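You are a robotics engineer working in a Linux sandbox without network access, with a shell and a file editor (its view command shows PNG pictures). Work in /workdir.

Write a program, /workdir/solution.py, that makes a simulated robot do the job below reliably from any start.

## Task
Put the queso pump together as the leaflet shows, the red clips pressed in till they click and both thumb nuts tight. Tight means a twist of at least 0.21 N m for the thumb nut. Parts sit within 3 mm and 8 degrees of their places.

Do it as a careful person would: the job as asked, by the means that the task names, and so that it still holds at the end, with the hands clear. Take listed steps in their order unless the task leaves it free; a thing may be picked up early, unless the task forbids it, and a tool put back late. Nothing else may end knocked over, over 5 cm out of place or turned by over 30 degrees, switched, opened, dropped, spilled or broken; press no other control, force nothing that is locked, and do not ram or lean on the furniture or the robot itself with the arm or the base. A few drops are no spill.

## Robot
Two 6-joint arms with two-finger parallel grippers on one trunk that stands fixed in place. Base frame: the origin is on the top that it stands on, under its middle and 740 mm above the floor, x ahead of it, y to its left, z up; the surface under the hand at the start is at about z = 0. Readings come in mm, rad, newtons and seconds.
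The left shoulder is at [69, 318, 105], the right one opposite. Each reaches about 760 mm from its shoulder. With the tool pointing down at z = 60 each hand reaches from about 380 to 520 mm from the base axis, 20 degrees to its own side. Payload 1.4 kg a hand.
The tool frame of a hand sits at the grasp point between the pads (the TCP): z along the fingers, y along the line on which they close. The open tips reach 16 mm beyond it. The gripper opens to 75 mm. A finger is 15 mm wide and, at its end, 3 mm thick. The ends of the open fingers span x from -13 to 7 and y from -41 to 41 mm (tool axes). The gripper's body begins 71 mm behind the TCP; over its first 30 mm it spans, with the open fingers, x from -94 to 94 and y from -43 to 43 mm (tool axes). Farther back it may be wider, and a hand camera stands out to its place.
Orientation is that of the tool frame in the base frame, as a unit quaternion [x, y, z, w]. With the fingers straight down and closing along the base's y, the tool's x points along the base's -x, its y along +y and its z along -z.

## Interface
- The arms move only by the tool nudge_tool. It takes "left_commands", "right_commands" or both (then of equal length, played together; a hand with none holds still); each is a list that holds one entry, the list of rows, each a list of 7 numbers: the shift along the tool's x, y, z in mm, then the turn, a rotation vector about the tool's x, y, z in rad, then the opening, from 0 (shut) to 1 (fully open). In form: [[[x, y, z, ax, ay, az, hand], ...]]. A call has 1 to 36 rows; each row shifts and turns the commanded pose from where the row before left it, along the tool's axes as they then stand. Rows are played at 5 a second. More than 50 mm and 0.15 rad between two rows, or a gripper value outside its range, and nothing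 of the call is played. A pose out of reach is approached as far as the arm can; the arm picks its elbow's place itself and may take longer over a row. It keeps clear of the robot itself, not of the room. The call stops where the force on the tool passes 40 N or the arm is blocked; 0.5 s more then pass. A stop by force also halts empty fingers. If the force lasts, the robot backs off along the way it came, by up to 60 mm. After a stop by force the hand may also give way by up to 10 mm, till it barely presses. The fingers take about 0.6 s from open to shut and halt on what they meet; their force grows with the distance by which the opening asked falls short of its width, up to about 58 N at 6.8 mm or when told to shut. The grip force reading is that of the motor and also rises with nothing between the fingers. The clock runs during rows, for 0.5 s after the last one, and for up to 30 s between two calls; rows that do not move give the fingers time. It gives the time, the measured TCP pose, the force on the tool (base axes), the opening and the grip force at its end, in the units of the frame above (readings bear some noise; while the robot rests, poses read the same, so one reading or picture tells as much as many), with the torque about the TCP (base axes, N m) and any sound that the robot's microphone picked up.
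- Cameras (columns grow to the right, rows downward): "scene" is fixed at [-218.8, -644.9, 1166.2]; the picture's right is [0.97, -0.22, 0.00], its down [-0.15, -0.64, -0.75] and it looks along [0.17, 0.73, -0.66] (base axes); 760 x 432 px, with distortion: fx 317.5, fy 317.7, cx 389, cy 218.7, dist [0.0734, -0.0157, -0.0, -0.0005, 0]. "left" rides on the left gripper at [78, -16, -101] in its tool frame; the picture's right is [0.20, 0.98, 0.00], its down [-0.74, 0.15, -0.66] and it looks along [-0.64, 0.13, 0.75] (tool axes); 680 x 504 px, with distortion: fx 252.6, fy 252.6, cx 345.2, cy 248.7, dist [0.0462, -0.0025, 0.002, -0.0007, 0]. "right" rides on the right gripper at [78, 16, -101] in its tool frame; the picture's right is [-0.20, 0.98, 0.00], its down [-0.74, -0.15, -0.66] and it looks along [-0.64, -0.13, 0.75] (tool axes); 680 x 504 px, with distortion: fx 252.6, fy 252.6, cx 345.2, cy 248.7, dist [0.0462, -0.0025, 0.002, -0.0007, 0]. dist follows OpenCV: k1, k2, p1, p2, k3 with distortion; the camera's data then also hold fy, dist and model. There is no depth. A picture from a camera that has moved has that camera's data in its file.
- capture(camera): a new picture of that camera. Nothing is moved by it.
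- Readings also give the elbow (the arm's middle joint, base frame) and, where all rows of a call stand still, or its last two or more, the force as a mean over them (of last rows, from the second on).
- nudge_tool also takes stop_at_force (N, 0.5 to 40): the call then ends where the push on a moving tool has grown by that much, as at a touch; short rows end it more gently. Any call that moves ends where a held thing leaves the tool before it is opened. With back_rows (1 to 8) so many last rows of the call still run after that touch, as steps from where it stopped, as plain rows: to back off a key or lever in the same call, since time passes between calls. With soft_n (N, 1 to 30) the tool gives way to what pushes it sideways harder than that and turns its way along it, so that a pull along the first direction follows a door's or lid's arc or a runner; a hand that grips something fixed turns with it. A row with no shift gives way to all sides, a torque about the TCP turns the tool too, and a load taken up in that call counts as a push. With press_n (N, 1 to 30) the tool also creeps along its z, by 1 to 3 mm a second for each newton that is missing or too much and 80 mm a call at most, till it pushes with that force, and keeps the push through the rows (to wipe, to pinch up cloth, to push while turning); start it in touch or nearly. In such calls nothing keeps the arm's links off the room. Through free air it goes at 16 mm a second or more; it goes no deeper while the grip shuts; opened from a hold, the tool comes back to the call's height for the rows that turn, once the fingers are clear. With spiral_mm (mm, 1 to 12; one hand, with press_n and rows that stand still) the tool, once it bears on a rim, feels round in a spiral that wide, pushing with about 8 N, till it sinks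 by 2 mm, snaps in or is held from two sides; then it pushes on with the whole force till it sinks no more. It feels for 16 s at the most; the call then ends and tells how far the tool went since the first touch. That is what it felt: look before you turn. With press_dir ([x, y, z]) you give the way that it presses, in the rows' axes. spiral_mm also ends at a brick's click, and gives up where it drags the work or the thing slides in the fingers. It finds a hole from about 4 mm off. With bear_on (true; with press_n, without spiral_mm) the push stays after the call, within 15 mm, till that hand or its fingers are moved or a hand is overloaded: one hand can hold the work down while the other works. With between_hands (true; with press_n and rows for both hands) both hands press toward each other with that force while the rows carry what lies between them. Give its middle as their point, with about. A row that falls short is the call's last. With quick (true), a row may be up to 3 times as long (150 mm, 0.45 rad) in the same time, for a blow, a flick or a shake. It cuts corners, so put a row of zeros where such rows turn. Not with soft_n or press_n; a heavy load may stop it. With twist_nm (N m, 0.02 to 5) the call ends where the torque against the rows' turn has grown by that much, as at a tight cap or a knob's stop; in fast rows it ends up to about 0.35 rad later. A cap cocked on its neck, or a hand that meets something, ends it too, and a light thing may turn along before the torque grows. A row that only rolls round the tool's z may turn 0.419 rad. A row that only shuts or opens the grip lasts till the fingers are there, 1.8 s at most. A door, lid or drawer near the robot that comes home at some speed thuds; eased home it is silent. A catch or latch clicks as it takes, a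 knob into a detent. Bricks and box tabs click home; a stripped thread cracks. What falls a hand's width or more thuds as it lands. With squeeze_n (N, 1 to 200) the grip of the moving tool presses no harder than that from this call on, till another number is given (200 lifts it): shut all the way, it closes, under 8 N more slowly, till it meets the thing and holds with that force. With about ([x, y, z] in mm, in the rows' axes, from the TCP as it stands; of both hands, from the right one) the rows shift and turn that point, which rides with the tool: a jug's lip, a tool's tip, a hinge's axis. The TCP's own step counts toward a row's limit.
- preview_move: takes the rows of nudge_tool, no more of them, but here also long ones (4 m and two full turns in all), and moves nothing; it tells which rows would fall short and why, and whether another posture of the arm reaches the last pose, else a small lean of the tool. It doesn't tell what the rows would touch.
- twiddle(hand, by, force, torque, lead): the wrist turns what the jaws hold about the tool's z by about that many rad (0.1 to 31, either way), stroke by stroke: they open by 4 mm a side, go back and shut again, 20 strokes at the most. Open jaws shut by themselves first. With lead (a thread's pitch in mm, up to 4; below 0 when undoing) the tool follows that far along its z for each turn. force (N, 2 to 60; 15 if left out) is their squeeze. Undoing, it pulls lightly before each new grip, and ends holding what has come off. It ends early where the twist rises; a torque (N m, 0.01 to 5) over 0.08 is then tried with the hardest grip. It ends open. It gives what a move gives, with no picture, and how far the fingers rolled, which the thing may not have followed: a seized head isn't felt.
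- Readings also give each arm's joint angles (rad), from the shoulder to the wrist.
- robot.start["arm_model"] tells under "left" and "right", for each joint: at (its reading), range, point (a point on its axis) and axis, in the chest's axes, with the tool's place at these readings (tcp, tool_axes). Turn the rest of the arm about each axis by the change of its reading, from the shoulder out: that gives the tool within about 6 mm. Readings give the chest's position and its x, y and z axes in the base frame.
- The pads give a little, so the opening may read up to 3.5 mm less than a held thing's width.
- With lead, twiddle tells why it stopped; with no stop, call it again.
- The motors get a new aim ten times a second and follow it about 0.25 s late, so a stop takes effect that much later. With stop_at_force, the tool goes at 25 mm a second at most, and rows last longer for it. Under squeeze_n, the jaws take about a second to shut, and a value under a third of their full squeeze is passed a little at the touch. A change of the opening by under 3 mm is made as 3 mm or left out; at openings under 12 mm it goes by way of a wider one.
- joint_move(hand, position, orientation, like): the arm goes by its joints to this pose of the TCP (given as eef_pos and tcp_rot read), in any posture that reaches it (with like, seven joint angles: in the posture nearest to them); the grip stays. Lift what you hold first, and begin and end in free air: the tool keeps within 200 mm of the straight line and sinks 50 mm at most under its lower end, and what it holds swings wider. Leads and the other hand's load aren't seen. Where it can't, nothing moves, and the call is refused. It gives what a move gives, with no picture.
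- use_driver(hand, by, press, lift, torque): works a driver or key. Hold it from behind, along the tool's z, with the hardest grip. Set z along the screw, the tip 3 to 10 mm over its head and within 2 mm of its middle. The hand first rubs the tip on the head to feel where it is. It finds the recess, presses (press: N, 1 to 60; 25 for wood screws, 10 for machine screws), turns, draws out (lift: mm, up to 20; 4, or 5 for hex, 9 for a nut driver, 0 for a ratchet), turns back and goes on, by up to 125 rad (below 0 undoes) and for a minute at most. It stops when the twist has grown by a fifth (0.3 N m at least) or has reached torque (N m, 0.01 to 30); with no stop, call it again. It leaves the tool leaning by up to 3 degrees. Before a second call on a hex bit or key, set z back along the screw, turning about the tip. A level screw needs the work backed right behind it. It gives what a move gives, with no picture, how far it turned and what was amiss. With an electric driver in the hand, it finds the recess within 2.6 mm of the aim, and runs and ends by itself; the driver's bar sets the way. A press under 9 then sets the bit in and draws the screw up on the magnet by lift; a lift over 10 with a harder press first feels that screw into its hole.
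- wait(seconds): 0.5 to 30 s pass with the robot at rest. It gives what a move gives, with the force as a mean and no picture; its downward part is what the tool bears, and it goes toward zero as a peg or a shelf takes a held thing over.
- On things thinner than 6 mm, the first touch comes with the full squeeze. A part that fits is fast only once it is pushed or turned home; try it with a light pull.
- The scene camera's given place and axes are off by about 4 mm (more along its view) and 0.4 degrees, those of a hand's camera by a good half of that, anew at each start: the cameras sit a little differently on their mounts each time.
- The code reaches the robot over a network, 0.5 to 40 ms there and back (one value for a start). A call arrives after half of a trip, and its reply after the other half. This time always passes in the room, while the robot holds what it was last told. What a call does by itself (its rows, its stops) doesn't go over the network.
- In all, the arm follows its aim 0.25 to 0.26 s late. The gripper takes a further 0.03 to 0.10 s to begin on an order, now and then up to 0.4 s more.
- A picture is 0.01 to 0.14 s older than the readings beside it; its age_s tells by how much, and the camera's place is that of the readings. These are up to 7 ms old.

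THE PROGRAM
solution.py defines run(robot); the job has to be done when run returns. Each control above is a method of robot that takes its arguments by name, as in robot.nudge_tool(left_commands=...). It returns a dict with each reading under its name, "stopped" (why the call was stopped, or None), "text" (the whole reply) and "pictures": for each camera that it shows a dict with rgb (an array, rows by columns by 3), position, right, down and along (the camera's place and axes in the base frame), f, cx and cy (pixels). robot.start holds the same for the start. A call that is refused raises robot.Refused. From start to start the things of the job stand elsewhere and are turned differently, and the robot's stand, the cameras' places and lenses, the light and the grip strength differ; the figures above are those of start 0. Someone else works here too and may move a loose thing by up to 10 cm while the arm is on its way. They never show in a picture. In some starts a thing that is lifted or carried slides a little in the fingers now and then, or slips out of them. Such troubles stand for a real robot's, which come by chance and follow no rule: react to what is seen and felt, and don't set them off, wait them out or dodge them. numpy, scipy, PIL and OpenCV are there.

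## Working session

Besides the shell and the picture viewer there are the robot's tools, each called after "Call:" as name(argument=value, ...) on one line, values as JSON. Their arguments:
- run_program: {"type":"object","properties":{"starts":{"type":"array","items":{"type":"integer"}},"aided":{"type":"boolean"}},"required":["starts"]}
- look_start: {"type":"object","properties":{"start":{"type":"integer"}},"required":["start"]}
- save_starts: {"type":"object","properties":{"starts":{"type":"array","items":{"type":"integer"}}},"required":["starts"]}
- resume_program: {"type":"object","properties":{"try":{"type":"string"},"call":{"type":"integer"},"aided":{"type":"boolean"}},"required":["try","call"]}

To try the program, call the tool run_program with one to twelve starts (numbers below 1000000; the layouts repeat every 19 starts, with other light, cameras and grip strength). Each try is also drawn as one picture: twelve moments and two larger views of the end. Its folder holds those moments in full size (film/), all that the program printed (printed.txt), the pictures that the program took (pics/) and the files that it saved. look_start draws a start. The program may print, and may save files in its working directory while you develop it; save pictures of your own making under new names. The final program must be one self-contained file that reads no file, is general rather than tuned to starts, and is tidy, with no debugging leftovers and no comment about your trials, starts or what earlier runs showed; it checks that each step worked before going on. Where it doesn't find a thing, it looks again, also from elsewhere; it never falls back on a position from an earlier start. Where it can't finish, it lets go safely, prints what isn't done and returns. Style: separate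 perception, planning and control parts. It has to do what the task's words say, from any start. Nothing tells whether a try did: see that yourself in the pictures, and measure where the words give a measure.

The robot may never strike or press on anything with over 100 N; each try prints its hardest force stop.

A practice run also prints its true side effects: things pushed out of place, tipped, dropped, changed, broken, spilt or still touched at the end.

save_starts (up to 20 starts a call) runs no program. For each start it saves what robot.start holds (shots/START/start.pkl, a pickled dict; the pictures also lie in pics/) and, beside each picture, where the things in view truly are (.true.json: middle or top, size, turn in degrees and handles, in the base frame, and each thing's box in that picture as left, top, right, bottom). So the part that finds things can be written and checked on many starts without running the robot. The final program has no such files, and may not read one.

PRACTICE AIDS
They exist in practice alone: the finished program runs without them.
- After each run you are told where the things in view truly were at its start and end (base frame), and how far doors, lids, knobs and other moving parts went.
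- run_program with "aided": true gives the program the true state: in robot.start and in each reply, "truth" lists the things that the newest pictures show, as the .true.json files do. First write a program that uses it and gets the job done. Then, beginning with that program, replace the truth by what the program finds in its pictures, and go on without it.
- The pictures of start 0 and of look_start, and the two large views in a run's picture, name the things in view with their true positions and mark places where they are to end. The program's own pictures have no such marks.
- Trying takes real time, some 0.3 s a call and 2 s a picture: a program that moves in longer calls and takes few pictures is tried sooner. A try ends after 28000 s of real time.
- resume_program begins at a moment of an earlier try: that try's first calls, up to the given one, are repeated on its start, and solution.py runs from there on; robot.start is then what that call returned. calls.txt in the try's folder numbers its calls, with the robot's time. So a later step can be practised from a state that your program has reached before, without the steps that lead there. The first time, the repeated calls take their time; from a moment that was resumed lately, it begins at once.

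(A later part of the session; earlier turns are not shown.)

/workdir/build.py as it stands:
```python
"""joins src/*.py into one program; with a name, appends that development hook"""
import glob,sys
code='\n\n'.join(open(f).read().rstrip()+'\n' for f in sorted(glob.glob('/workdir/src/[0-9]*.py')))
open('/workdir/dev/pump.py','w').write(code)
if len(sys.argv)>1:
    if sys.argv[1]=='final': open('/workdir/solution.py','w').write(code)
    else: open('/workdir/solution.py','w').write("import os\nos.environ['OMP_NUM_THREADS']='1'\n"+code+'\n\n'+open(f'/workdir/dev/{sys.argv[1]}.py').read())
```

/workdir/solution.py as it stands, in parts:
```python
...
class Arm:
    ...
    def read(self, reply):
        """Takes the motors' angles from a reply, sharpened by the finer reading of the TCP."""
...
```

```bash
cd /workdir && cat src/80_crew.py src/82_finding.py src/85_handling.py
```

```text
# ----------------------------------------------------------------------------------------------
# Control: both arms at the site
# ----------------------------------------------------------------------------------------------

@dataclass
class Held:
    """A part in a hand."""
    arm: Arm
    kind: Kind
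    grasp: Grasp
    origin: Reach

    @property
    def pose(self):
        return self.arm.tool @ inverse(self.grasp.pose)

    @property
    def load(self):
        return apply(inverse(self.grasp.pose), self.kind.skin)


class Crew:
    """The two arms at the site: one works while the other waits out of the way."""

    PARKED = {side: np.array([np.sign(foot[1]) * np.pi / 2, 0, -0.1, 1.35, 0, 0]) for side, foot in FOOT.items()}

    def __init__(self, robot, site):
        self.site = site
        self.arms = {side: Arm(robot, side) for side in FOOT}
        self.ready = []              # the arms that are calibrated
        self.working = None
        self.held = None

    @property
    def spare(self):
        """The arm that is not calibrated, if there is one and it may yet be."""
        return next((arm for arm in self.arms.values() if arm not in self.ready and arm.calibrations < 3), None)

    @property
    def by_housing(self):
        return self.working is not None and norm(place_of(self.working.tool) - place_of(self.site.housing)) < 260

    def wake(self, arm):
        """Gives an arm a turn in which to be calibrated."""
        arm.calibrations += 1
        self.park()
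        self.rise(arm)
        arm.anchor()

    def navigator(self, arm, without=None):
        """For an arm once it has its turn."""
        others = [(other.model, self.PARKED[other.side] if other is self.working else other.aim)
                  for other in self.arms.values() if other is not arm]
        return Navigator(arm.model, Terrain(self.site, others, without))

    def planner(self, kind, without=None):
        return Planner(self.site, {arm.side: self.navigator(arm, without) for arm in self.ready}, kind)

    def park(self):
        if self.working:
            self.go(self.working, self.PARKED[self.working.side], FULL_OPENING)
            self.working = None

    def rise(self, arm, opening=0.0):
        """Lifts a hand till it has room to travel, even with its fingers so far open."""
        path = self.navigator(arm).ascent(arm.aim, max(opening, arm.width), self.held and self.held.load)
        if len(path) > 1:
            arm.follow(path, 0.35)

    def go(self, arm, posture, opening=None, rest=0):
        """Takes an arm to a posture, round all that is in the way."""
        if arm is not self.working:
            self.park()
            self.working = arm
        self.rise(arm, opening or 0.0)
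        arm.refresh()
        route = self.navigator(arm).route(arm.aim, posture, opening or arm.width, self.held and self.held.load)
        arm.opening = opening or arm.opening
        arm.follow(route, 0.8 if self.held else 1.0, rest)

    def go_above(self, arm, tool, height, opening=None):
        self.go(arm, self.navigator(arm).above(tool, height, opening or arm.width), opening, rest=2)

    def pictures_from(self, arm, postures):
        pictures = []
        for posture in postures:
            with noted():
                self.go(arm, posture, None if self.held else FULL_OPENING, rest=2)
                pictures.append(arm.picture())
        return pictures

    def look_at(self, points, eyes=(), without=None, facing=Z):
        """A picture of some points, by the working arm unless the other sees them much better."""
        screens, views = self.site.screens(points.mean(0), without), []
        for arm in [self.held.arm] if self.held else self.ready:
            cost, posture = next_view(self.navigator(arm), arm.aim, points, screens, eyes, facing)
            views.append((cost + arm.model.handicap + 1.5 * (arm is not self.working), arm, posture))
        cost, arm, posture = min(views, key=lambda view: view[0])
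        return self.pictures_from(arm, [posture]) if np.isfinite(cost) else []

    def look_around(self, points, count, without=None, known=(), facing=Z):
        """Pictures of some points from several sides."""
        pictures = []
        for _ in range(count):
            pictures += self.look_at(points, [picture.eye for picture in [*known, *pictures]], without, facing)
        return pictures
# ----------------------------------------------------------------------------------------------
# Job: finding things
# ----------------------------------------------------------------------------------------------

def find_board(robot, overview):
    """The board's rough pose, from the scene camera."""
    board = search_board([overview])
    if board is None:
        board = search_board([Picture(robot.capture(camera='scene')['pictures']['scene'])])
    if board is None:
        raise Setback('the board is not in view')
    return board


def survey(crew, overview):
    """Finds the housing and the parts, and calibrates the arms that are near them."""
    site, pictures, middle = crew.site, [], crew.site.board[1, 3]
    nearer, other = sorted(FOOT, key=lambda side: abs(FOOT[side][1] - middle))
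    for side in 2 * ([nearer, other] if abs(FOOT[other][1] - middle) < 480 else [nearer]):
        if crew.arms[side] not in crew.ready:
            with noted():
                pictures += calibrate(crew, crew.arms[side])
    if not crew.ready:
        raise Lost('the housing is not found')
    site.heaps, site.surveyed = find_cloth(pictures + [overview], site), True
    mosaic = Mosaic(pictures, site, site.area)
    for kind in (TUBE, COVER, RETAINER, ROTOR, BUSH, CLIP, NUT, ROLLER):
        search_parts(kind, len(kind.seats), mosaic, site)
    for kind in STEPS:
        while len(site.loose(kind)) < len(kind.seats) and hunt(crew, kind, pictures, 4):
            pass


def calibrate(crew, arm):
    """Takes pictures of the board and the housing with one arm, and fits that arm's errors."""
    site, calibration, first = crew.site, Calibration(arm.model), not crew.ready
    crew.wake(arm)
    navigator = crew.navigator(arm)
    pictures = crew.pictures_from(arm, fan_of_views(navigator, site.board))
    picture, fit = search_housing(pictures, site.board)
    for spot in apply(site.board, [(-130, 0, 80), (-130, -170, 80), (-130, 170, 80)]):
        if not fit:
            pictures += crew.pictures_from(arm, varied(views_of(navigator, spot, (280, 340)), [arm.aim], 3))
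            picture, fit = search_housing(pictures[-3:], site.board)
    if not fit:
        raise Setback('the housing is not in view')
    if first:
        site.housing = shift((*place_of(fit.pose)[:2], BOARD_TOP)) @ turn(Z, yaw_of(fit.pose))
    calibration.landmark(HOUSING, site.housing, (0.03, 0.03, *LEVEL[2:]) if first else FIXED)
    calibration.add(HOUSING, picture, fit)
    calibration.solve()
    calibration.use_housing(pictures)
    views = views_of(navigator, apply(calibration.poses[HOUSING], RACE_TOP * Z))
    pictures += crew.pictures_from(arm, varied(views, [arm.aim], 9))
    calibration.use_housing(pictures)
    site.housing = calibration.poses[HOUSING]
    if first:
        site.board = fit_board(pictures, site.board, site.housing)
        overhangs = site.inside_board(apply(site.housing, HOUSING.corners)).min() < -20
        calibration.spreads[HOUSING] = (0.03, 0.03, 0.2, 30, 30, 3) if overhangs else LEVEL
    calibration.landmark(BOARD, site.board, LEVEL if first else FIXED)
    for _ in range(3):
        calibration.use_board(pictures, site.furniture)
    site.housing, site.board = calibration.poses[HOUSING], calibration.poses[BOARD]
    arm.trust_command()
    crew.ready.append(arm)
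    return pictures


def calibrate_far(crew, arm, place):
    """Fits the errors of an arm that is needed at a place far from it, on the housing and the board as known."""
    site, calibration = crew.site, Calibration(arm.model)
    crew.park()
    with site.in_doubt():
        crew.wake(arm)
        targets = (apply(site.housing, RACE_TOP * Z), place)
        views = np.vstack([views_of(crew.navigator(arm), target, (300, 350, 400, 450)) for target in targets])
        pictures = crew.pictures_from(arm, varied(views, [arm.aim], 12))
        crew.park()
    screens = site.bodies()[1:]
    found = [(picture, sight(HOUSING, site.housing, picture, 50, screens)) for picture in pictures]
    found = [(picture, fit) for picture, fit in found if fit]
    if not found:
        raise Setback(f'the housing is not in view of the {arm.side} arm')
    calibration.landmark(HOUSING, site.housing, FIXED)
    calibration.landmark(BOARD, site.board, FIXED)
    calibration.add(HOUSING, *max(found, key=lambda pair: pair[1].support))
    calibration.solve()
    calibration.use_housing(pictures, screens)
    for _ in range(3):
        calibration.use_board(pictures, site.furniture)
    arm.model.handicap = 2.0
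    arm.trust_command()
    crew.ready.append(arm)


def find_housing_again(crew):
    """Looks from high up for the housing, which has been moved."""
    site, arm, body, pictures = crew.site, crew.working, crew.site.assembly(), []
    for distances in ((250, 300), (300, 360)):
        with site.in_doubt():
            views = views_of(crew.navigator(arm), apply(site.housing, RACE_TOP * Z), distances)
            pictures += crew.pictures_from(arm, varied(views, [arm.aim], 3))
        sightings = [sight(body, site.housing, picture, 50) for picture in pictures]
        sightings.append(search_housing(pictures, site.board, body)[1])
        fits = []
        for seen in filter(None, sightings):
            step = step_between(site.housing, seen.pose, place_of(site.housing)) * (0, 0, 1, 1, 1, 0)
            start = moved(site.housing, step, place_of(site.housing))
            fits.append(fit_edges(body, start, pictures, (0.01, 0.01, 0.2, 30, 30, 1), (8, 6, 4, 3, 2, 2)))
        best = max(fits, key=lambda fit: fit.support, default=Fit(None))
        if best.support > 0.5:
            return site.move_housing(best.pose)
    raise Setback('the housing is not in view')


def hunt(crew, kind, pictures, rounds=8):
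    """Looks for one more part, near where it was last seen and then all over; tells whether it is found."""
    site, known, last_seen = crew.site, len(crew.site.parts), crew.site.missing.get(kind)
    places = Grid(*site.area, 20.0).places.reshape(-1, 2)
    places = np.c_[places, site.surface(places) + 10]
    places = places[crew.navigator(crew.working).terrain.height_near(places, 5) < places[:, 2] + 40]
    worth = 1.0 * (np.min([norm(places - FOOT[arm.side], axis=1) for arm in crew.ready], 0) < 580)
    if last_seen is not None:
        worth *= 0.05 + np.exp(-0.5 * (norm(places[:, :2] - last_seen[:2], axis=1) / 80) ** 2)
    neighbours = norm(places[:, None, :2] - places[:, :2], axis=2) < 60

    def count_in(new):
        for picture in new:
            worth[picture.shows(places, site.furniture) & (norm(places - picture.eye, axis=1) < 400)] *= 0.4

    count_in(pictures)
    for _ in range(rounds):
        focus = places[(neighbours @ worth).argmax(), :2]
        for _ in range(3):
            near = neighbours[(neighbours @ worth).argmax()]
            eyes = [picture.eye for picture in pictures[-2:]]
            new = crew.look_at(places[near & (worth >= np.median(worth[near]))], eyes)
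            pictures += new
            worth[near] *= 0.6
            count_in(new)
        for area, shown in (((focus - 190, focus + 190), pictures[-6:]), (site.area, pictures)):
            search_parts(kind, 1, Mosaic(shown, site, area), site)
            if len(site.parts) > known:
                site.missing.pop(kind, None)
                return True
    site.missing.pop(kind, None)
    return False
# ----------------------------------------------------------------------------------------------
# Job: taking a part, putting it down, putting it in
# ----------------------------------------------------------------------------------------------

class Handling:
    """Does things with parts, and keeps the site's record of them true."""

    HOVER = 3.5
    HARDEST = 200
    DEAR_PUSH = 8.0

    def __init__(self, crew):
        self.crew, self.site = crew, crew.site
        self.begin_anew()

    def begin_anew(self):
        self.tried = []              # the poses of the tool that this step has used
        self.stops_made = 0
        self.failed_picks = 0        # of the part as it now lies

    def tries_like(self, tool):
        return sum(norm(step_between(other, tool, FINGERTIP) * (90, 90, 90, 1, 1, 1)) < 45 for other in self.tried)

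    def best_of(self, reaches):
        """The cheapest reach; those like earlier tries count as dearer, and so does each further stop."""
        return min(reaches, default=None,
                   key=lambda reach: reach.cost + 1.5 * self.tries_like(reach.tool) + self.stops_made * (reach.seat is None))

    def choose(self, parts, sides=None):
        """The part that is easiest to take and put in, and the reach for it if there is any."""
        crew = self.crew
        owners = {reach: part for part in parts for reach in crew.planner(part.kind, part).picks(part.pose, sides, crew.working)}
        reach = self.best_of(owners)
        return owners.get(reach, parts[0]), reach

    def is_cornered(self, part):
        """Whether a part lies by the robot's body or the tube's place, and will be awkward to take at its step."""
        site = self.site
        if to_pillars(part.middle) > 150 and site.to_tube(apply(part.pose, part.kind.skin)).min() > 25:
            return False
        with site.as_at_step(part.kind):
            return site.is_roofed(part) or is_awkward(self.choose([part])[1])

    def cornered(self, kind):
        return [part for part in self.site.loose(kind) if self.is_cornered(part)]

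    def inspect(self, part):
        """Looks at a part from two sides, so as to be sure how it lies."""
        facing = part.pose[:3, 0] if part.kind is CLIP else Z
        part.close_ups = self.crew.look_around(apply(part.pose, part.kind.skin[::5]), 2, part, facing=facing)
        if part.close_ups and not follow_part(part, part.close_ups, self.site, twins=True):
            self.site.lose(part, part.middle)
            fit = locate(part.kind, part.pose if part.kind.large else shift(part.middle), part.close_ups, self.site)
            if fit is None:
                raise Setback('it is not where it was')
            part.pose = fit.pose
            self.site.parts.append(part)
            del self.site.missing[part.kind]

    def fetch(self, parts):
        """Takes one of some loose parts, or does what it needs first: a close look, a push, the other arm."""
        part, reach = self.choose(parts)
        awkward = (is_awkward(reach) or self.failed_picks > 2 or self.site.is_roofed(part)
                   or to_pillars(part.middle) < 150 and self.is_cornered(part))
        doubtful = awkward or self.failed_picks or part.kind.twins or not part.kind.rests_flat(part.pose)
        if doubtful and part.close_ups is None:
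            return self.inspect(part)
        push = awkward and self.choose_push(part)
        if self.crew.spare and not reach and not (push and push.cost < self.DEAR_PUSH):
            calibrate_far(self.crew, self.crew.spare, part.middle)
        elif push:
            self.push(part, push)
        elif reach:
            self.pick(part, reach)
        else:
            part.close_ups = None
            raise Setback('no grasp reaches it, and it cannot be pushed')

    def choose_push(self, part):
        crew, kind = self.crew, part.kind
        with self.site.as_at_step(kind):
            afterwards = crew.planner(kind, part).navigators
        options = pushes(crew.planner(kind, part), part, crew.planner(kind).navigators, afterwards)
        return min(options, key=lambda push: push.cost + 1.5 * self.tries_like(push.tools[0]), default=None)

    def push(self, part, push):
        """Pushes a part to a roomier place, where it has to be looked for anew."""
        crew, arm = self.crew, self.crew.arms[push.side]
        self.tried.append(push.tools[0])
        crew.go_above(arm, push.tools[0], 30, push.opening)
        land(arm, push.tools[0], 25)
        self.site.lose(part, part.middle + push.shift)
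        self.failed_picks = 0
        postures = arm.model.solve(push.tools)
        arm.follow(postures, 0.12, rest=1)
        arm.follow(postures[-2:-1], 0.2)
        crew.rise(arm)

    def pick(self, part, reach):
        """Takes a loose part, after a last look at it from just above."""
        crew, kind = self.crew, part.kind
        arm = crew.arms[reach.side]
        pictures = [picture for picture in part.close_ups or () if picture.arm is arm.model and not kind.rests_flat(part.pose)]
        self.tried.append(reach.tool)
        self.failed_picks += 1
        for _ in range(3):
            crew.go_above(arm, reach.tool, 45, reach.opening)
            pictures.append(arm.picture())
            if not follow_part(part, pictures, self.site):
                self.site.lose(part, part.middle)
                raise Setback('it is not where it was')
            planned, (_, reach) = self.tried.pop(), self.choose([part], [arm.side])
            self.tried.append(reach.tool if reach else planned)
            if reach is None:
                raise Setback('the grasp does not fit')
            if norm(step_between(planned, reach.tool, FINGERTIP) * (60, 60, 60, 1, 1, 1)) < 16:
                break
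        else:
            crew.go_above(arm, reach.tool, 45, reach.opening)
        arm.opening, part.close_ups = reach.opening, None
        miss = land(arm, reach.tool, 25)
        if norm(miss) > 5:
            raise (Blocked if norm(miss) > 12 else Setback)(f'the fingers stop {norm(miss):.0f} mm from their place')
        arm.grip(0, kind.squeeze)
        width = arm.width
        if not -5.5 < width - reach.grasp.width < 3:
            arm.release(reach.opening)
            raise Setback(f'the fingers shut to {width:.0f} mm instead of {reach.grasp.width:.0f}')
        self.site.parts.remove(part)
        crew.held = Held(arm, kind, first_held(reach, kind, arm.picture()), replace(reach, seat=None, lift=1.5))
        crew.rise(arm)
        if arm.lag > 14:
            self.put_down(crew.held.origin)
            raise Blocked('it catches on something')
        self.failed_picks = 0

    def check_grasp(self):
        """Looks at the part in the hand, which may have slid; gives the picture."""
        held = self.crew.held
        picture = held.arm.picture()
        grasp = follow_held(held.kind, held.grasp, picture)
        if grasp is None:
            raise Setback('it does not show between the fingers')
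        held.grasp = grasp
        return picture

    def deliver(self, to_seat=True):
        """Takes the held part to its seat, or puts it down to be taken anew."""
        held = self.crew.held
        if to_seat:
            self.check_grasp()
        reach = self.best_of(self.crew.planner(held.kind).places(held.arm, held.grasp, to_seat)) or held.origin
        self.tried.append(reach.tool)
        if reach.seat is None:
            self.put_down(reach)
        else:
            self.put_in(reach)

    def let_go(self, opening):
        held = self.crew.held
        part = Part(held.kind, held.pose)
        held.arm.release(opening)
        self.crew.held = None
        self.site.parts.append(part)
        self.crew.rise(held.arm)
        return part

    def put_down(self, reach):
        crew, held = self.crew, self.crew.held
        crew.go_above(held.arm, reach.tool, 20)
        held.grasp = follow_held(held.kind, held.grasp, held.arm.picture()) or held.grasp
        tool = shift((reach.lift - 0.5) * Z) @ reach.pose @ held.grasp.pose
        held.arm.follow(line_of(held.arm, tool, Z, (15, 10, 5, 0)), 0.1, rest=1)
        self.let_go(reach.opening).pose = reach.pose
        self.stops_made += 1

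    def line_up(self, reach):
        """Brings the held part exactly over its seat; gives the run-up and the tool's pose there."""
        crew, site, held = self.crew, self.site, self.crew.held
        kind, arm = held.kind, held.arm
        up = site.housing[:3, 2]
        raised = shift((kind.entry + self.HOVER) * up)
        tool = raised @ reach.tool
        run_up = RunUp(arm, tool, up)
        crew.go(arm, run_up.start(tool))
        for _ in range(4):
            run_up.to(tool)
            picture = self.check_grasp()
            in_hand = [(kind.body, held.pose)]
            back = register(picture, site, in_hand)
            if kind is ROLLER:
                follow_rotor([picture], site, in_hand)
            wanted = kind.nearest_alike(raised @ back @ site.seat(kind, reach.seat), held.pose)
            tool = wanted @ held.grasp.pose
            miss = step_between(wanted, held.pose, kind.lowest(wanted))
            if norm(miss[3:]) > 15 or norm(miss[:3]) > 12 * DEG:
                raise Setback('it is no longer in line with its seat')
            if norm(miss[3:5]) < 0.8 and norm(miss[:3]) * kind.body.radius < 1.0 and abs(miss[5]) < 1.5:
                break
        return run_up, tool

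    def put_in(self, reach):
        """Lowers the held part onto its seat, feeling how far it goes, and lets go of it."""
        held = self.crew.held
        kind, arm = held.kind, held.arm
        run_up, tool = self.line_up(reach)
        way = kind.entry - (THREAD if kind is NUT else reach.lift)
        arm.sounds = ''
        left = way - run_up.insert(tool, self.HOVER, way)
        if left > (min(10, way - 12) if kind.slides else 2.5):
            raise Setback(f'it sticks {left:.0f} mm above its seat')
        if kind is CLIP:
            arm.grip(0, self.HARDEST)
            if not press(arm, -run_up.direction, apply(held.pose, kind.body.middle), 42):
                raise Setback('it does not click')
        part = self.let_go(min(reach.opening, held.grasp.width + 7) if kind is ROLLER else reach.opening)
        self.check_seat(part, reach.seat, THREAD * (kind is NUT))

    def look_at_seat(self, part, index, height=0.0):
        """Looks from several sides at a part that has been put in; gives its fit and its miss."""
        site, kind = self.site, part.kind
        part.seat, pictures = index, []
        part.pose = kind.nearest_alike(site.seat(kind, index) @ shift(height * Z), part.pose)
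        for _ in range(2):
            skin = apply(part.pose, kind.skin)
            top = skin[skin[:, 2] > part.middle[2]]
            for picture in self.crew.look_around(top[::1 + len(top) // 30], 2, part, pictures):
                register(picture, site)
                pictures.append(picture)
            fit = fit_at_seat(part, part.pose @ shift(-height * Z), pictures, site)
            miss = step_between(part.pose, fit.pose, kind.body.middle)
            seated = fit.support > 0.4 and norm(miss[3:5]) < 2.8 and miss[5] < 3.0 and norm(miss[:2]) < 6 * DEG
            if seated:
                break
        return seated, fit, miss

    def check_seat(self, part, index, height=0.0):
        """Notes a part as put in if it sits in its seat, or at a height over it."""
        seated, fit, miss = self.look_at_seat(part, index, height)
        if seated:
            part.pose = moved(part.pose, miss * (0, 0, 1, 1, 1, 0), place_of(part.pose))
            part.home = part.kind is not NUT
        elif fit.support > 0.4:
            part.pose, part.seat = fit.pose, None
            raise Setback(f'it lies {norm(miss[3:]):.1f} mm and {norm(miss[:2]) / DEG:.0f} degrees from its seat')
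        else:
            self.site.lose(part, part.middle)
            raise Setback('it does not show in its seat')

    def screw_down(self, nut):
        """Runs a nut down its stud and tightens it."""
        crew, site = self.crew, self.site
        if self.tried:
            self.check_seat(nut, nut.seat, THREAD)
        side, opening, tools = crew.planner(NUT, nut).stroke(site.seat(NUT, nut.seat), crew.working)
        arm, planned = crew.arms[side], site.housing
        self.tried.append(tools[0])
        crew.go_above(arm, tools[0], 30, opening)
        change = register(arm.picture(), site) @ site.housing @ inverse(planned)
        if norm(step_between(np.eye(4), change, nut.middle)[3:]) > 8:
            raise Setback('its stud is not where it was')
        land(arm, change @ tools[0], 22)
        tight = Screwing(arm, change @ tools, opening, site.seat(NUT, nut.seat)).screw(THREAD / PITCH + 3)
        crew.rise(arm)
        if not tight:
            raise Setback('it does not get tight')
        if not self.look_at_seat(nut, nut.seat)[0]:
            raise Setback('it is tight, but does not show on the cover')
        nut.home = True
```

```bash
cd /workdir && python3 build.py final && wc solution.py && awk 'length>130{c++} length>140{d++} END{print c, d}' solution.py && awk 'length>130{print FILENAME":"FNR": "length}' src/*.py; python3 - <<'E'
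import ast,re,collections
src=open('/workdir/solution.py').read()
t=ast.parse(src)
names=collections.Counter()
for n in ast.walk(t):
    if isinstance(n,ast.Name) and isinstance(n.ctx,ast.Load): names[n.id]+=1
    if isinstance(n,ast.Attribute) and isinstance(n.ctx,ast.Load): names[n.attr]+=1
    if isinstance(n,ast.keyword): names[n.arg]+=1
defs=[]
for n in ast.walk(t):
    if isinstance(n,(ast.FunctionDef,ast.ClassDef)): defs.append((n.name,n.lineno))
    if isinstance(n,ast.Name) and isinstance(n.ctx,ast.Store): defs.append((n.id,n.lineno))
    if isinstance(n,ast.Attribute) and isinstance(n.ctx,ast.Store): defs.append((n.attr,n.lineno))
    if isinstance(n,(ast.Import,ast.ImportFrom)):
        for a in n.names: defs.append((a.asname or a.name,n.lineno))
print('unused:',[(d,l) for d,l in defs if not names[d] and not d.startswith('_')])
# unused args
for n in ast.walk(t):
    if isinstance(n,ast.FunctionDef):
        used={m.id for m in ast.walk(n) if isinstance(m,ast.Name) and isinstance(m.ctx,ast.Load)}
        un=[a.arg for a in n.args.args if a.arg not in used and a.arg!='self']
        st={m.id for m in ast.walk(n) if isinstance(m,ast.Name) and isinstance(m.ctx,ast.Store)}
        un+=[s for s in st if s not in used and s!='_']
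        if un: print(n.name,n.lineno,un)
E
grep -n -i -E "start [0-9]|trial|earlier run|debug|TODO|XXX|open\(|pickle|print\(" solution.py
```

```text
  3099  17748 152027 solution.py
11 3
src/25_parts.py:22: 133
src/25_parts.py:80: 155
src/25_parts.py:123: 135
src/25_parts.py:125: 134
src/25_parts.py:130: 142
src/42_housing.py:32: 131
src/46_parts.py:137: 140
src/46_parts.py:143: 133
src/48_tracking.py:88: 132
src/50_terrain.py:190: 144
src/58_views.py:52: 135
unused: [('run', 3087), ('total', 1364), ('total', 1367)]
likeliest 1356 ['total']
57:        print(setback)
3040:                print(f'{kind.name}: {setback}')
3079:                print(setback)
3084:        print('not done: ' + ', '.join(undone) if undone else 'done: the pump is together and both nuts are tight')
3092:        return print(f'nothing is done: {setback}')
3097:        print(trouble)
```

```bash
cd /workdir && sed -n 1350,1375p solution.py; cat src/25_parts.py; sed -n 28,36p src/42_housing.py; sed -n 130,148p src/46_parts.py; sed -n 45,60p src/58_views.py
```

```text
        best = worth.argmax()
        chosen.append(pictures[best])
        worth *= np.clip(norm(unit(toward) - unit(toward[best]), axis=1) / 0.5, 0, 1)
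    return chosen


def likeliest(body, poses, pictures, reach, screens=(), count=4):
    """Those of some poses whose edges match best, each shifted by up to reach (x, y, z) to do so."""
    offsets = np.stack(np.meshgrid(*(np.linspace(-r, r, 2 * round(r / 1.5) + 1) for r in reach)), -1).reshape(-1, 3)
    middles = apply(poses, body.middle)
    totals = np.zeros((len(poses), len(offsets)))
    for picture in pictures:
        moves = np.round(picture.pixels(middles.mean(0) + offsets) - picture.pixels(middles.mean(0))).astype(int)
        search = EdgeSearch(picture, np.vstack(picture.pixels(apply(poses, body.corners))), np.abs(moves).max() + 1)
        for total, pose in zip(totals, poses):
            _, pixels, normals, lengths = picture.edges_of(body, pose, screens)
            scores = cv2.dilate(search.scores(pixels, normals, lengths), np.ones((2, 2))) - 0.3 * lengths.sum()
            total += scores[moves[:, 1] + search.reach, moves[:, 0] + search.reach]
    return [shift(offsets[totals[best].argmax()]) @ poses[best] for best in np.argsort(-totals.max(1))[:count]]


def at_rest(kind, fit, pictures, screens, site):
    """A fit made again on the condition that the part rests flat; None if it doesn't."""
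    ups = [fit.pose[:3, :3] @ kind.symmetries[:, :3, :3] @ rest[2, :3] for rest in kind.rests]
    up = max(np.vstack(ups), key=lambda direction: direction[2])
    middle = apply(fit.pose, kind.body.middle)
# ----------------------------------------------------------------------------------------------
# The pump's parts: how each can lie, where it is held and where it goes
# ----------------------------------------------------------------------------------------------

DOWN = turn(Y, np.pi)


@dataclass(eq=False)
class Grasp:
    """A pose of the tool in a part's frame, the width held, and how unwelcome the grasp is."""
    pose: np.ndarray
    width: float
    cost: float = 0.0
    mounting_cost: float = 0.0       # on top of that, for putting the part in with it


def grasps(spot, width, leans, beyond, yaw=0.0, roll=0.0, cost=0.0, mounting_cost=0.0):
    """Grasps whose fingers close on a spot along y, turned by yaw and roll, and lean about that line.

    The fingertips reach past the spot by one of the lengths in beyond, the first being best.
    """
    return [Grasp(shift(spot) @ turn(Z, yaw * DEG) @ turn(X, roll * DEG) @ turn(Y, lean * DEG) @ DOWN @ shift(reach * Z - FINGERTIP),
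                  width, cost + 0.3 * rank, mounting_cost)
            for lean in leans for rank, reach in enumerate(beyond)]


@dataclass(eq=False)
class Kind:
    """A kind of part.  Its frame lies at the middle of its underside as it is put in."""
    name: str
    body: Body
    mark: tuple                      # a colour, the outlines that have it from above, their height
    seats: np.ndarray                # its poses in the housing's frame
    entry: float                     # how far above its seat it first meets what guides it
    grasps: list
    alike: int = 1                   # in how many turns about its z it is the same; 0: in all
    reversible: bool = False         # whether it may go in either way up
    slides: bool = False             # whether it goes home by its own weight
    rests: tuple = (np.eye(4),)      # the ways in which it can lie on a level top
    twins: tuple = ()                # turns about its middle after which it looks much the same
    squeeze: float = 30.0
    plain: float = 0.55              # the share of its edges that must show for it to count as seen

    @cached_property
    def symmetries(self):
        turns = turn(Z, around(self.alike or 24))
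        over = shift(self.body.middle) @ turn(Y, np.pi) @ shift(-self.body.middle)
        return np.vstack([turns, over @ turns]) if self.reversible else turns

    @cached_property
    def skin(self):
        return self.body.skin(6.0)

    @property
    def large(self):
        return self.body.radius > 60

    def laid(self, turns, centre, height):
        """Poses with these turns, the part's middle over a centre and its lowest point at a height."""
        poses = turns @ shift(-self.body.middle)
        lowest = apply(poses, self.body.corners)[..., 2].min(-1)
        return shift(np.multiply.outer(height - lowest, Z) + (*centre[:2], 0)) @ poses

    def lying(self, step):
        """All the turns in which the part can rest, a step of yaw apart."""
        turns = []
        for rest in self.rests:
            alike = self.alike if abs(rest[2, 2]) > 0.5 else 2 if self.reversible else 1
            turns.append(turn(Z, np.arange(0, 2 * np.pi / alike - 1e-6, step) if alike else np.zeros(1)) @ rest)
        return np.vstack(turns)

    def tumbled(self, step):
        """Turns that cover every way in which the part may lean, about a step apart."""
        steepest = np.pi / 2 if self.reversible else np.pi if len(self.rests) > 1 else np.pi / 3
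        spins = turn(Z, np.arange(0, 2 * np.pi / self.alike - 1e-6, step) if self.alike else np.zeros(1))
        return np.vstack([turn(Z, way) @ turn(Y, lean) @ spins for lean in np.arange(step, steepest + 0.1, step)
                          for way in around(round(2 * np.pi * np.sin(lean) / step))])

    def rests_flat(self, pose):
        return any(abs(pose[2, :3] @ rest[2, :3]) > 0.999 if self.alike else abs(abs(pose[2, 2]) - abs(rest[2, 2])) < 1e-3 + 0.03 * (abs(rest[2, 2]) < 0.5)
                   for rest in self.rests)

    def lowest(self, pose):
        """The middle of the end that points down."""
        return 2 * self.body.middle * Z * (pose[2, 2] < 0)

    def nearest_alike(self, pose, other):
        """Of the poses that are the same as one for this part, that which is turned most like another."""
        poses = pose @ self.symmetries
        pose = poses[np.sum(poses[:, :3, :3] * other[:3, :3], axis=(1, 2)).argmax()]
        return pose if self.alike else pose @ turn(Z, yaw_of(inverse(pose) @ other))

    def tidied(self, pose):
        """The same pose, with a round part spun so that its y is level."""
        if self.alike or abs(pose[2, 2]) > 0.9995:
            return pose
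        return pose @ turn(Z, np.arctan2(-pose[2, 1], -pose[2, 0]))


def seats_at(height, places=((0, 0),)):
    return shift(lifted(places, height))


def disc(radius):
    return [ring(radius, around(16))]


UPRIGHT, ON_SIDE, UPSIDE_DOWN = np.eye(4), turn(Y, np.pi / 2), turn(Y, np.pi)
SLIGHT, STEEP, ALL_ROUND = range(-40, 41, 10), range(-50, 51, 10), range(-180, 180, 10)

BUSH = Kind('bush', ring_body(17.75, 8.3, 9), ('golden', disc(17), 9), seats_at(FLOOR), SHAFT_TOP - FLOOR,
            grasps((0, 0, 4.5), 35, SLIGHT, (2.5, 1, -0.5, -2)), alike=0, reversible=True, slides=True)
ROTOR = Kind('rotor', rotor_body(), ('black', disc(29), 6), seats_at(49), SHAFT_TOP - 49,
             grasps((0, 0, 22), 48.4, SLIGHT, (6, 2), yaw=45), alike=4, slides=True, squeeze=40.0)
ROLLER = Kind('roller', ring_body(9.6, 3.25, 20), ('white', disc(10), 17), seats_at(54, PINS), 29,
              grasps((0, 0, 12), 19.2, range(-140, 141, 10), (4.5, 2.5)) + grasps((0, 0, 15), 19.2, STEEP, (2, 0), cost=1.5),
              alike=0, reversible=True, slides=True, rests=(UPRIGHT, ON_SIDE))
RETAINER = Kind('retainer', retainer_body(), ('blue', disc(20), 8), seats_at(74), SHAFT_TOP - 74,
                [grasp for yaw in range(0, 90, 15) for grasp in grasps((0, 0, 15), 23, SLIGHT, (4,), yaw)], alike=4)
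TUBE = Kind('tube', tube_body(), ('golden', [solid[:, :2] for solid in tube_body().solids], 7), seats_at(LEDGE), RACE_TOP - LEDGE,
            [grasp for y in (TUBE_BEND, -TUBE_BEND) for yaw in (0, 180) for x in (-108, -111, -60, -15)
             for grasp in grasps((x, y, 7), 14, SLIGHT, (4.5, 2.5), yaw)], squeeze=40.0)
CLIP = Kind('clip', clip_body(), ('red', disc(16), 10), seats_at(LEDGE, [(SLOT_X, TUBE_BEND), (SLOT_X, -TUBE_BEND)]), RACE_TOP - LEDGE,
            grasps((0, 0, 24), 32, ALL_ROUND, (3, 1, -1, -2.5), mounting_cost=8) + grasps((0, 0, 27), 12, ALL_ROUND, (5,), yaw=90)
            + [grasp for roll in (90, -90) for grasp in grasps((0, 0, 16.5), 33, range(40, 141, 10), (3, 1, -1), roll=roll)], alike=2,
            rests=(UPRIGHT, ON_SIDE, UPSIDE_DOWN, turn(X, np.pi / 2)), twins=tuple(turn(X, around(4)[1:])))
COVER = Kind('cover', cover_body(), ('black', [rectangle(-6, 6, -23, 23)], 38), seats_at(RACE_TOP), STUD_TOP - POST_TOP,
             [grasp for yaw, width in ((0, 46.8), (90, 10.8), (180, 46.8), (270, 10.8))
              for grasp in grasps((0, 0, 38), width, range(-30, 31, 10), (5,), yaw)], squeeze=45.0, plain=0.5)
NUT = Kind('nut', nut_body(), ('black or golden', disc(15), 14), seats_at(POST_TOP + 4, [(0, POST_Y), (0, -POST_Y)]), STUD_TOP - POST_TOP - 4,
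           grasps((0, 0, 11.5), 29.5, ALL_ROUND, (4.5, 2.5)) + grasps((0, 0, 13.5), 29.5, STEEP, (2, 0), cost=1.5),
           alike=0, rests=(UPRIGHT, ON_SIDE, UPSIDE_DOWN), twins=(UPSIDE_DOWN,))
THREAD, PITCH = 6.5, 1.0             # a nut slips over the rest of its stud
STEPS = (BUSH, ROTOR, ROLLER, RETAINER, TUBE, CLIP, COVER, NUT)
AFTER_TUBE = STEPS[STEPS.index(TUBE) + 1:]

def fit_board(pictures, rough, housing):
    """The board's pose from its edges, starting where its colour shows it or else from a rough pose."""
    fits = [fit_edges(BOARD, guess, pictures, LEVEL, spans, [(HOUSING, housing), (LEAFLET, guess @ LEAFLET_ON_BOARD)])
            for guess, spans in ((search_board(pictures), (8, 6, 4, 3, 2)), (rough, (20, 14, 8, 6, 4, 3, 2))) if guess is not None]
    for fit in fits:
        if fit.support > 0.45 and norm(place_of(fit.pose) - place_of(rough)) < 120:
            return fit.pose
    raise Setback('the board is not in view')

def above_ground(kind, fit, pictures, screens, site):
    """A fit made again, nearer to the camera, if it has the part sticking in the ground."""
    depth = site.depth(kind, fit.pose)
    if depth < 1:
        return fit
    toward = unit(np.mean([picture.eye for picture in pictures], 0) - place_of(fit.pose))
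    return fit_edges(kind.body, shift(depth * toward / toward[2]) @ fit.pose, pictures, (0.06, 0.06, 0.1, 3, 3, 0.4), (4, 3, 2, 2), screens)


def truest_twin(kind, fit, pictures, screens):
    """Of a fit and those of the turns that look much like it, the one that is borne out best."""
    about = shift(kind.body.middle)
    fits = [fit_edges(kind.body, fit.pose @ about @ twin @ inverse(about), pictures, (0.1, 0.1, 0.1, 3, 3, 3), (4, 3, 2, 2), screens)
            for twin in kind.twins]
    return max([fit] + fits, key=lambda other: other.merit)


def locate(kind, spot, pictures, site):


def next_view(navigator, here, points, screens, eyes=(), facing=Z):
    """A posture near the present one that shows the points on a face, from a side that the eyes lack."""
    model, target = navigator.model, points.mean(0)
    postures = views_of(navigator, target, (150, 190, 240, 320))
    toward = place_of(model.tool(postures) @ model.camera) - target
    costs = 0.5 * np.abs(postures - here).max(1) + norm(toward, axis=1) / 150 + 4 * np.maximum(0.75 - np.abs(unit(toward) @ facing), 0)
    for eye in eyes:
        costs += 5 * np.maximum(0.6 - norm(unit(toward) - unit(eye - target), axis=1), 0)
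    best = (np.inf, None)
    for index in np.argsort(costs)[:60]:
        if costs[index] < best[0]:
            hidden = 1 - Picture.imagined(model, postures[index]).shows(points, screens).mean()
            best = min(best, (costs[index] + 5 * hidden, postures[index]), key=lambda pair: pair[0])
    return best
```

```bash
cd /workdir && cp dev/pump.py /tmp/pump_before.py && awk 'length>120{print FILENAME":"FNR":"$0}' src/*.py
```

```text
src/20_shapes.py:60:        body.lines = np.vstack([self.samples, np.c_[apply(pose, lines[:, :3]), lines[:, 3:6] @ pose[:3, :3].T, lines[:, 6]]])
src/25_parts.py:22:    return [Grasp(shift(spot) @ turn(Z, yaw * DEG) @ turn(X, roll * DEG) @ turn(Y, lean * DEG) @ DOWN @ shift(reach * Z - FINGERTIP),
src/25_parts.py:80:        return any(abs(pose[2, :3] @ rest[2, :3]) > 0.999 if self.alike else abs(abs(pose[2, 2]) - abs(rest[2, 2])) < 1e-3 + 0.03 * (abs(rest[2, 2]) < 0.5)
src/25_parts.py:116:              grasps((0, 0, 12), 19.2, range(-140, 141, 10), (4.5, 2.5)) + grasps((0, 0, 15), 19.2, STEEP, (2, 0), cost=1.5),
src/25_parts.py:120:TUBE = Kind('tube', tube_body(), ('golden', [solid[:, :2] for solid in tube_body().solids], 7), seats_at(LEDGE), RACE_TOP - LEDGE,
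src/25_parts.py:123:CLIP = Kind('clip', clip_body(), ('red', disc(16), 10), seats_at(LEDGE, [(SLOT_X, TUBE_BEND), (SLOT_X, -TUBE_BEND)]), RACE_TOP - LEDGE,
src/25_parts.py:124:            grasps((0, 0, 24), 32, ALL_ROUND, (3, 1, -1, -2.5), mounting_cost=8) + grasps((0, 0, 27), 12, ALL_ROUND, (5,), yaw=90)
src/25_parts.py:125:            + [grasp for roll in (90, -90) for grasp in grasps((0, 0, 16.5), 33, range(40, 141, 10), (3, 1, -1), roll=roll)], alike=2,
src/25_parts.py:130:NUT = Kind('nut', nut_body(), ('black or golden', disc(15), 14), seats_at(POST_TOP + 4, [(0, POST_Y), (0, -POST_Y)]), STUD_TOP - POST_TOP - 4,
src/40_picture.py:135:        x, y = np.clip(np.round(pixels - self.low).astype(int) - self.reach, 0, np.subtract(self.windows.shape[2:0:-1], 1)).T
src/40_picture.py:203:    changes = [moved(np.eye(4), np.r_[yaw * Z, (scale - 1) * (middle - picture.eye)], middle) for scale in scales for yaw in yaws]
src/40_picture.py:210:    return picture.pose @ turn_between(unit(local), unit(local + offset * local[2])) @ picture.from_world @ changes[best] @ pose
src/40_picture.py:246:            scores = cv2.filter2D(values, -1, cv2.warpAffine(pattern, spin, pattern.shape), borderType=cv2.BORDER_CONSTANT)
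src/42_housing.py:32:            for guess, spans in ((search_board(pictures), (8, 6, 4, 3, 2)), (rough, (20, 14, 8, 6, 4, 3, 2))) if guess is not None]
src/44_site.py:54:        self.parts += [Part(other, self.housing @ seat, index) for other in earlier for index, seat in enumerate(other.seats)]
src/46_parts.py:52:        red = cv2.morphologyEx((mosaic.share('red', height, 0.005) > 0.45).astype('u1'), cv2.MORPH_CLOSE, np.ones((5, 5)))
src/46_parts.py:137:    return fit_edges(kind.body, shift(depth * toward / toward[2]) @ fit.pose, pictures, (0.06, 0.06, 0.1, 3, 3, 0.4), (4, 3, 2, 2), screens)
src/46_parts.py:143:    fits = [fit_edges(kind.body, fit.pose @ about @ twin @ inverse(about), pictures, (0.1, 0.1, 0.1, 3, 3, 3), (4, 3, 2, 2), screens)
src/46_parts.py:191:        half = np.vstack([ring(radius, np.linspace(25, 60, 20) * DEG), np.c_[np.linspace(-50, -25, 20), np.full(20, radius)]])
src/48_tracking.py:13:        return fit_edges(body, start, [picture], (0.004, 0.004, 0.02, 3, 3, 0.8), (4, 3, 2, 2), screens, prior=site.housing)
src/48_tracking.py:79:    return Grasp(inverse(best.pose) @ picture.tool, grasp.width, 0.0, grasp.mounting_cost) if best.support > 0.42 else None
src/48_tracking.py:88:    return Grasp(inverse(fit.pose if fit.support > 0.5 else pose) @ picture.tool, reach.grasp.width, 0.0, reach.grasp.mounting_cost)
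src/50_terrain.py:30:            self.add_prism(apply(site.leaflet, lifted(strip, 0))[:, :2], BOARD_TOP + min(1.6 * (x + 6) / depth, 1) * height)
src/50_terrain.py:180:        options = np.vstack([straight, tilted, model.solve(shift(lifted(ring(self.RISE, around(8)), self.RISE / 2)) @ tool)])
src/50_terrain.py:190:        return ((self.model.room(postures) > 0) & (wrist_out(postures) > least)).all() and self.aloft(postures, opening, self.TRANSIT - 4, load)
src/55_grasping.py:29:    FITS = ((14, 4, 2.0, 0.0), (12, 3, 0.8, 0.5), (7, 2, 0.8, 1.2), (5, 1, 0.3, 3.0))   # slack, gap beside and below, cost
src/55_grasping.py:73:        return [Reach(costs[index], self.side, self.poses[index[:2]], self.grasps[index[2]], self.openings[index], index[0])
src/55_grasping.py:144:        tables = [Reaches(self.navigators[side], self.kind, self.kind.tidied(pose)[None], self.kind.grasps, 25, 40 * DEG)
src/56_pushing.py:67:    comes_down_on_it = low[-1, 2] < low[0, 2] - 2 and (in_line_above @ way).min(initial=np.inf) > (in_line @ way).min() + 4
src/58_views.py:29:            sights = place_of(navigator.model.mount) + np.outer(distances, apply(turn(X, aside * DEG) @ turn(Y, -15 * DEG), Z))
src/58_views.py:52:    costs = 0.5 * np.abs(postures - here).max(1) + norm(toward, axis=1) / 150 + 4 * np.maximum(0.75 - np.abs(unit(toward) @ facing), 0)
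src/75_touch.py:43:        return np.clip(posture, self.arm.model.low + self.arm.model.errors[:6], self.arm.model.high + self.arm.model.errors[:6])
src/75_touch.py:56:        self.arm.follow(line_of(self.arm, tool, self.direction, -np.linspace(reached, depth, 6)) + self.trim, speed, rest=1)
src/75_touch.py:79:        circle = lifted(ring(1, angles), 0) * radius * np.minimum(1, np.minimum(angles, angles[-1] - angles) / 1.5)[:, None]
src/85_handling.py:27:                   key=lambda reach: reach.cost + 1.5 * self.tries_like(reach.tool) + self.stops_made * (reach.seat is None))
src/85_handling.py:32:        owners = {reach: part for part in parts for reach in crew.planner(part.kind, part).picks(part.pose, sides, crew.working)}
src/85_handling.py:103:        pictures = [picture for picture in part.close_ups or () if picture.arm is arm.model and not kind.rests_flat(part.pose)]
```

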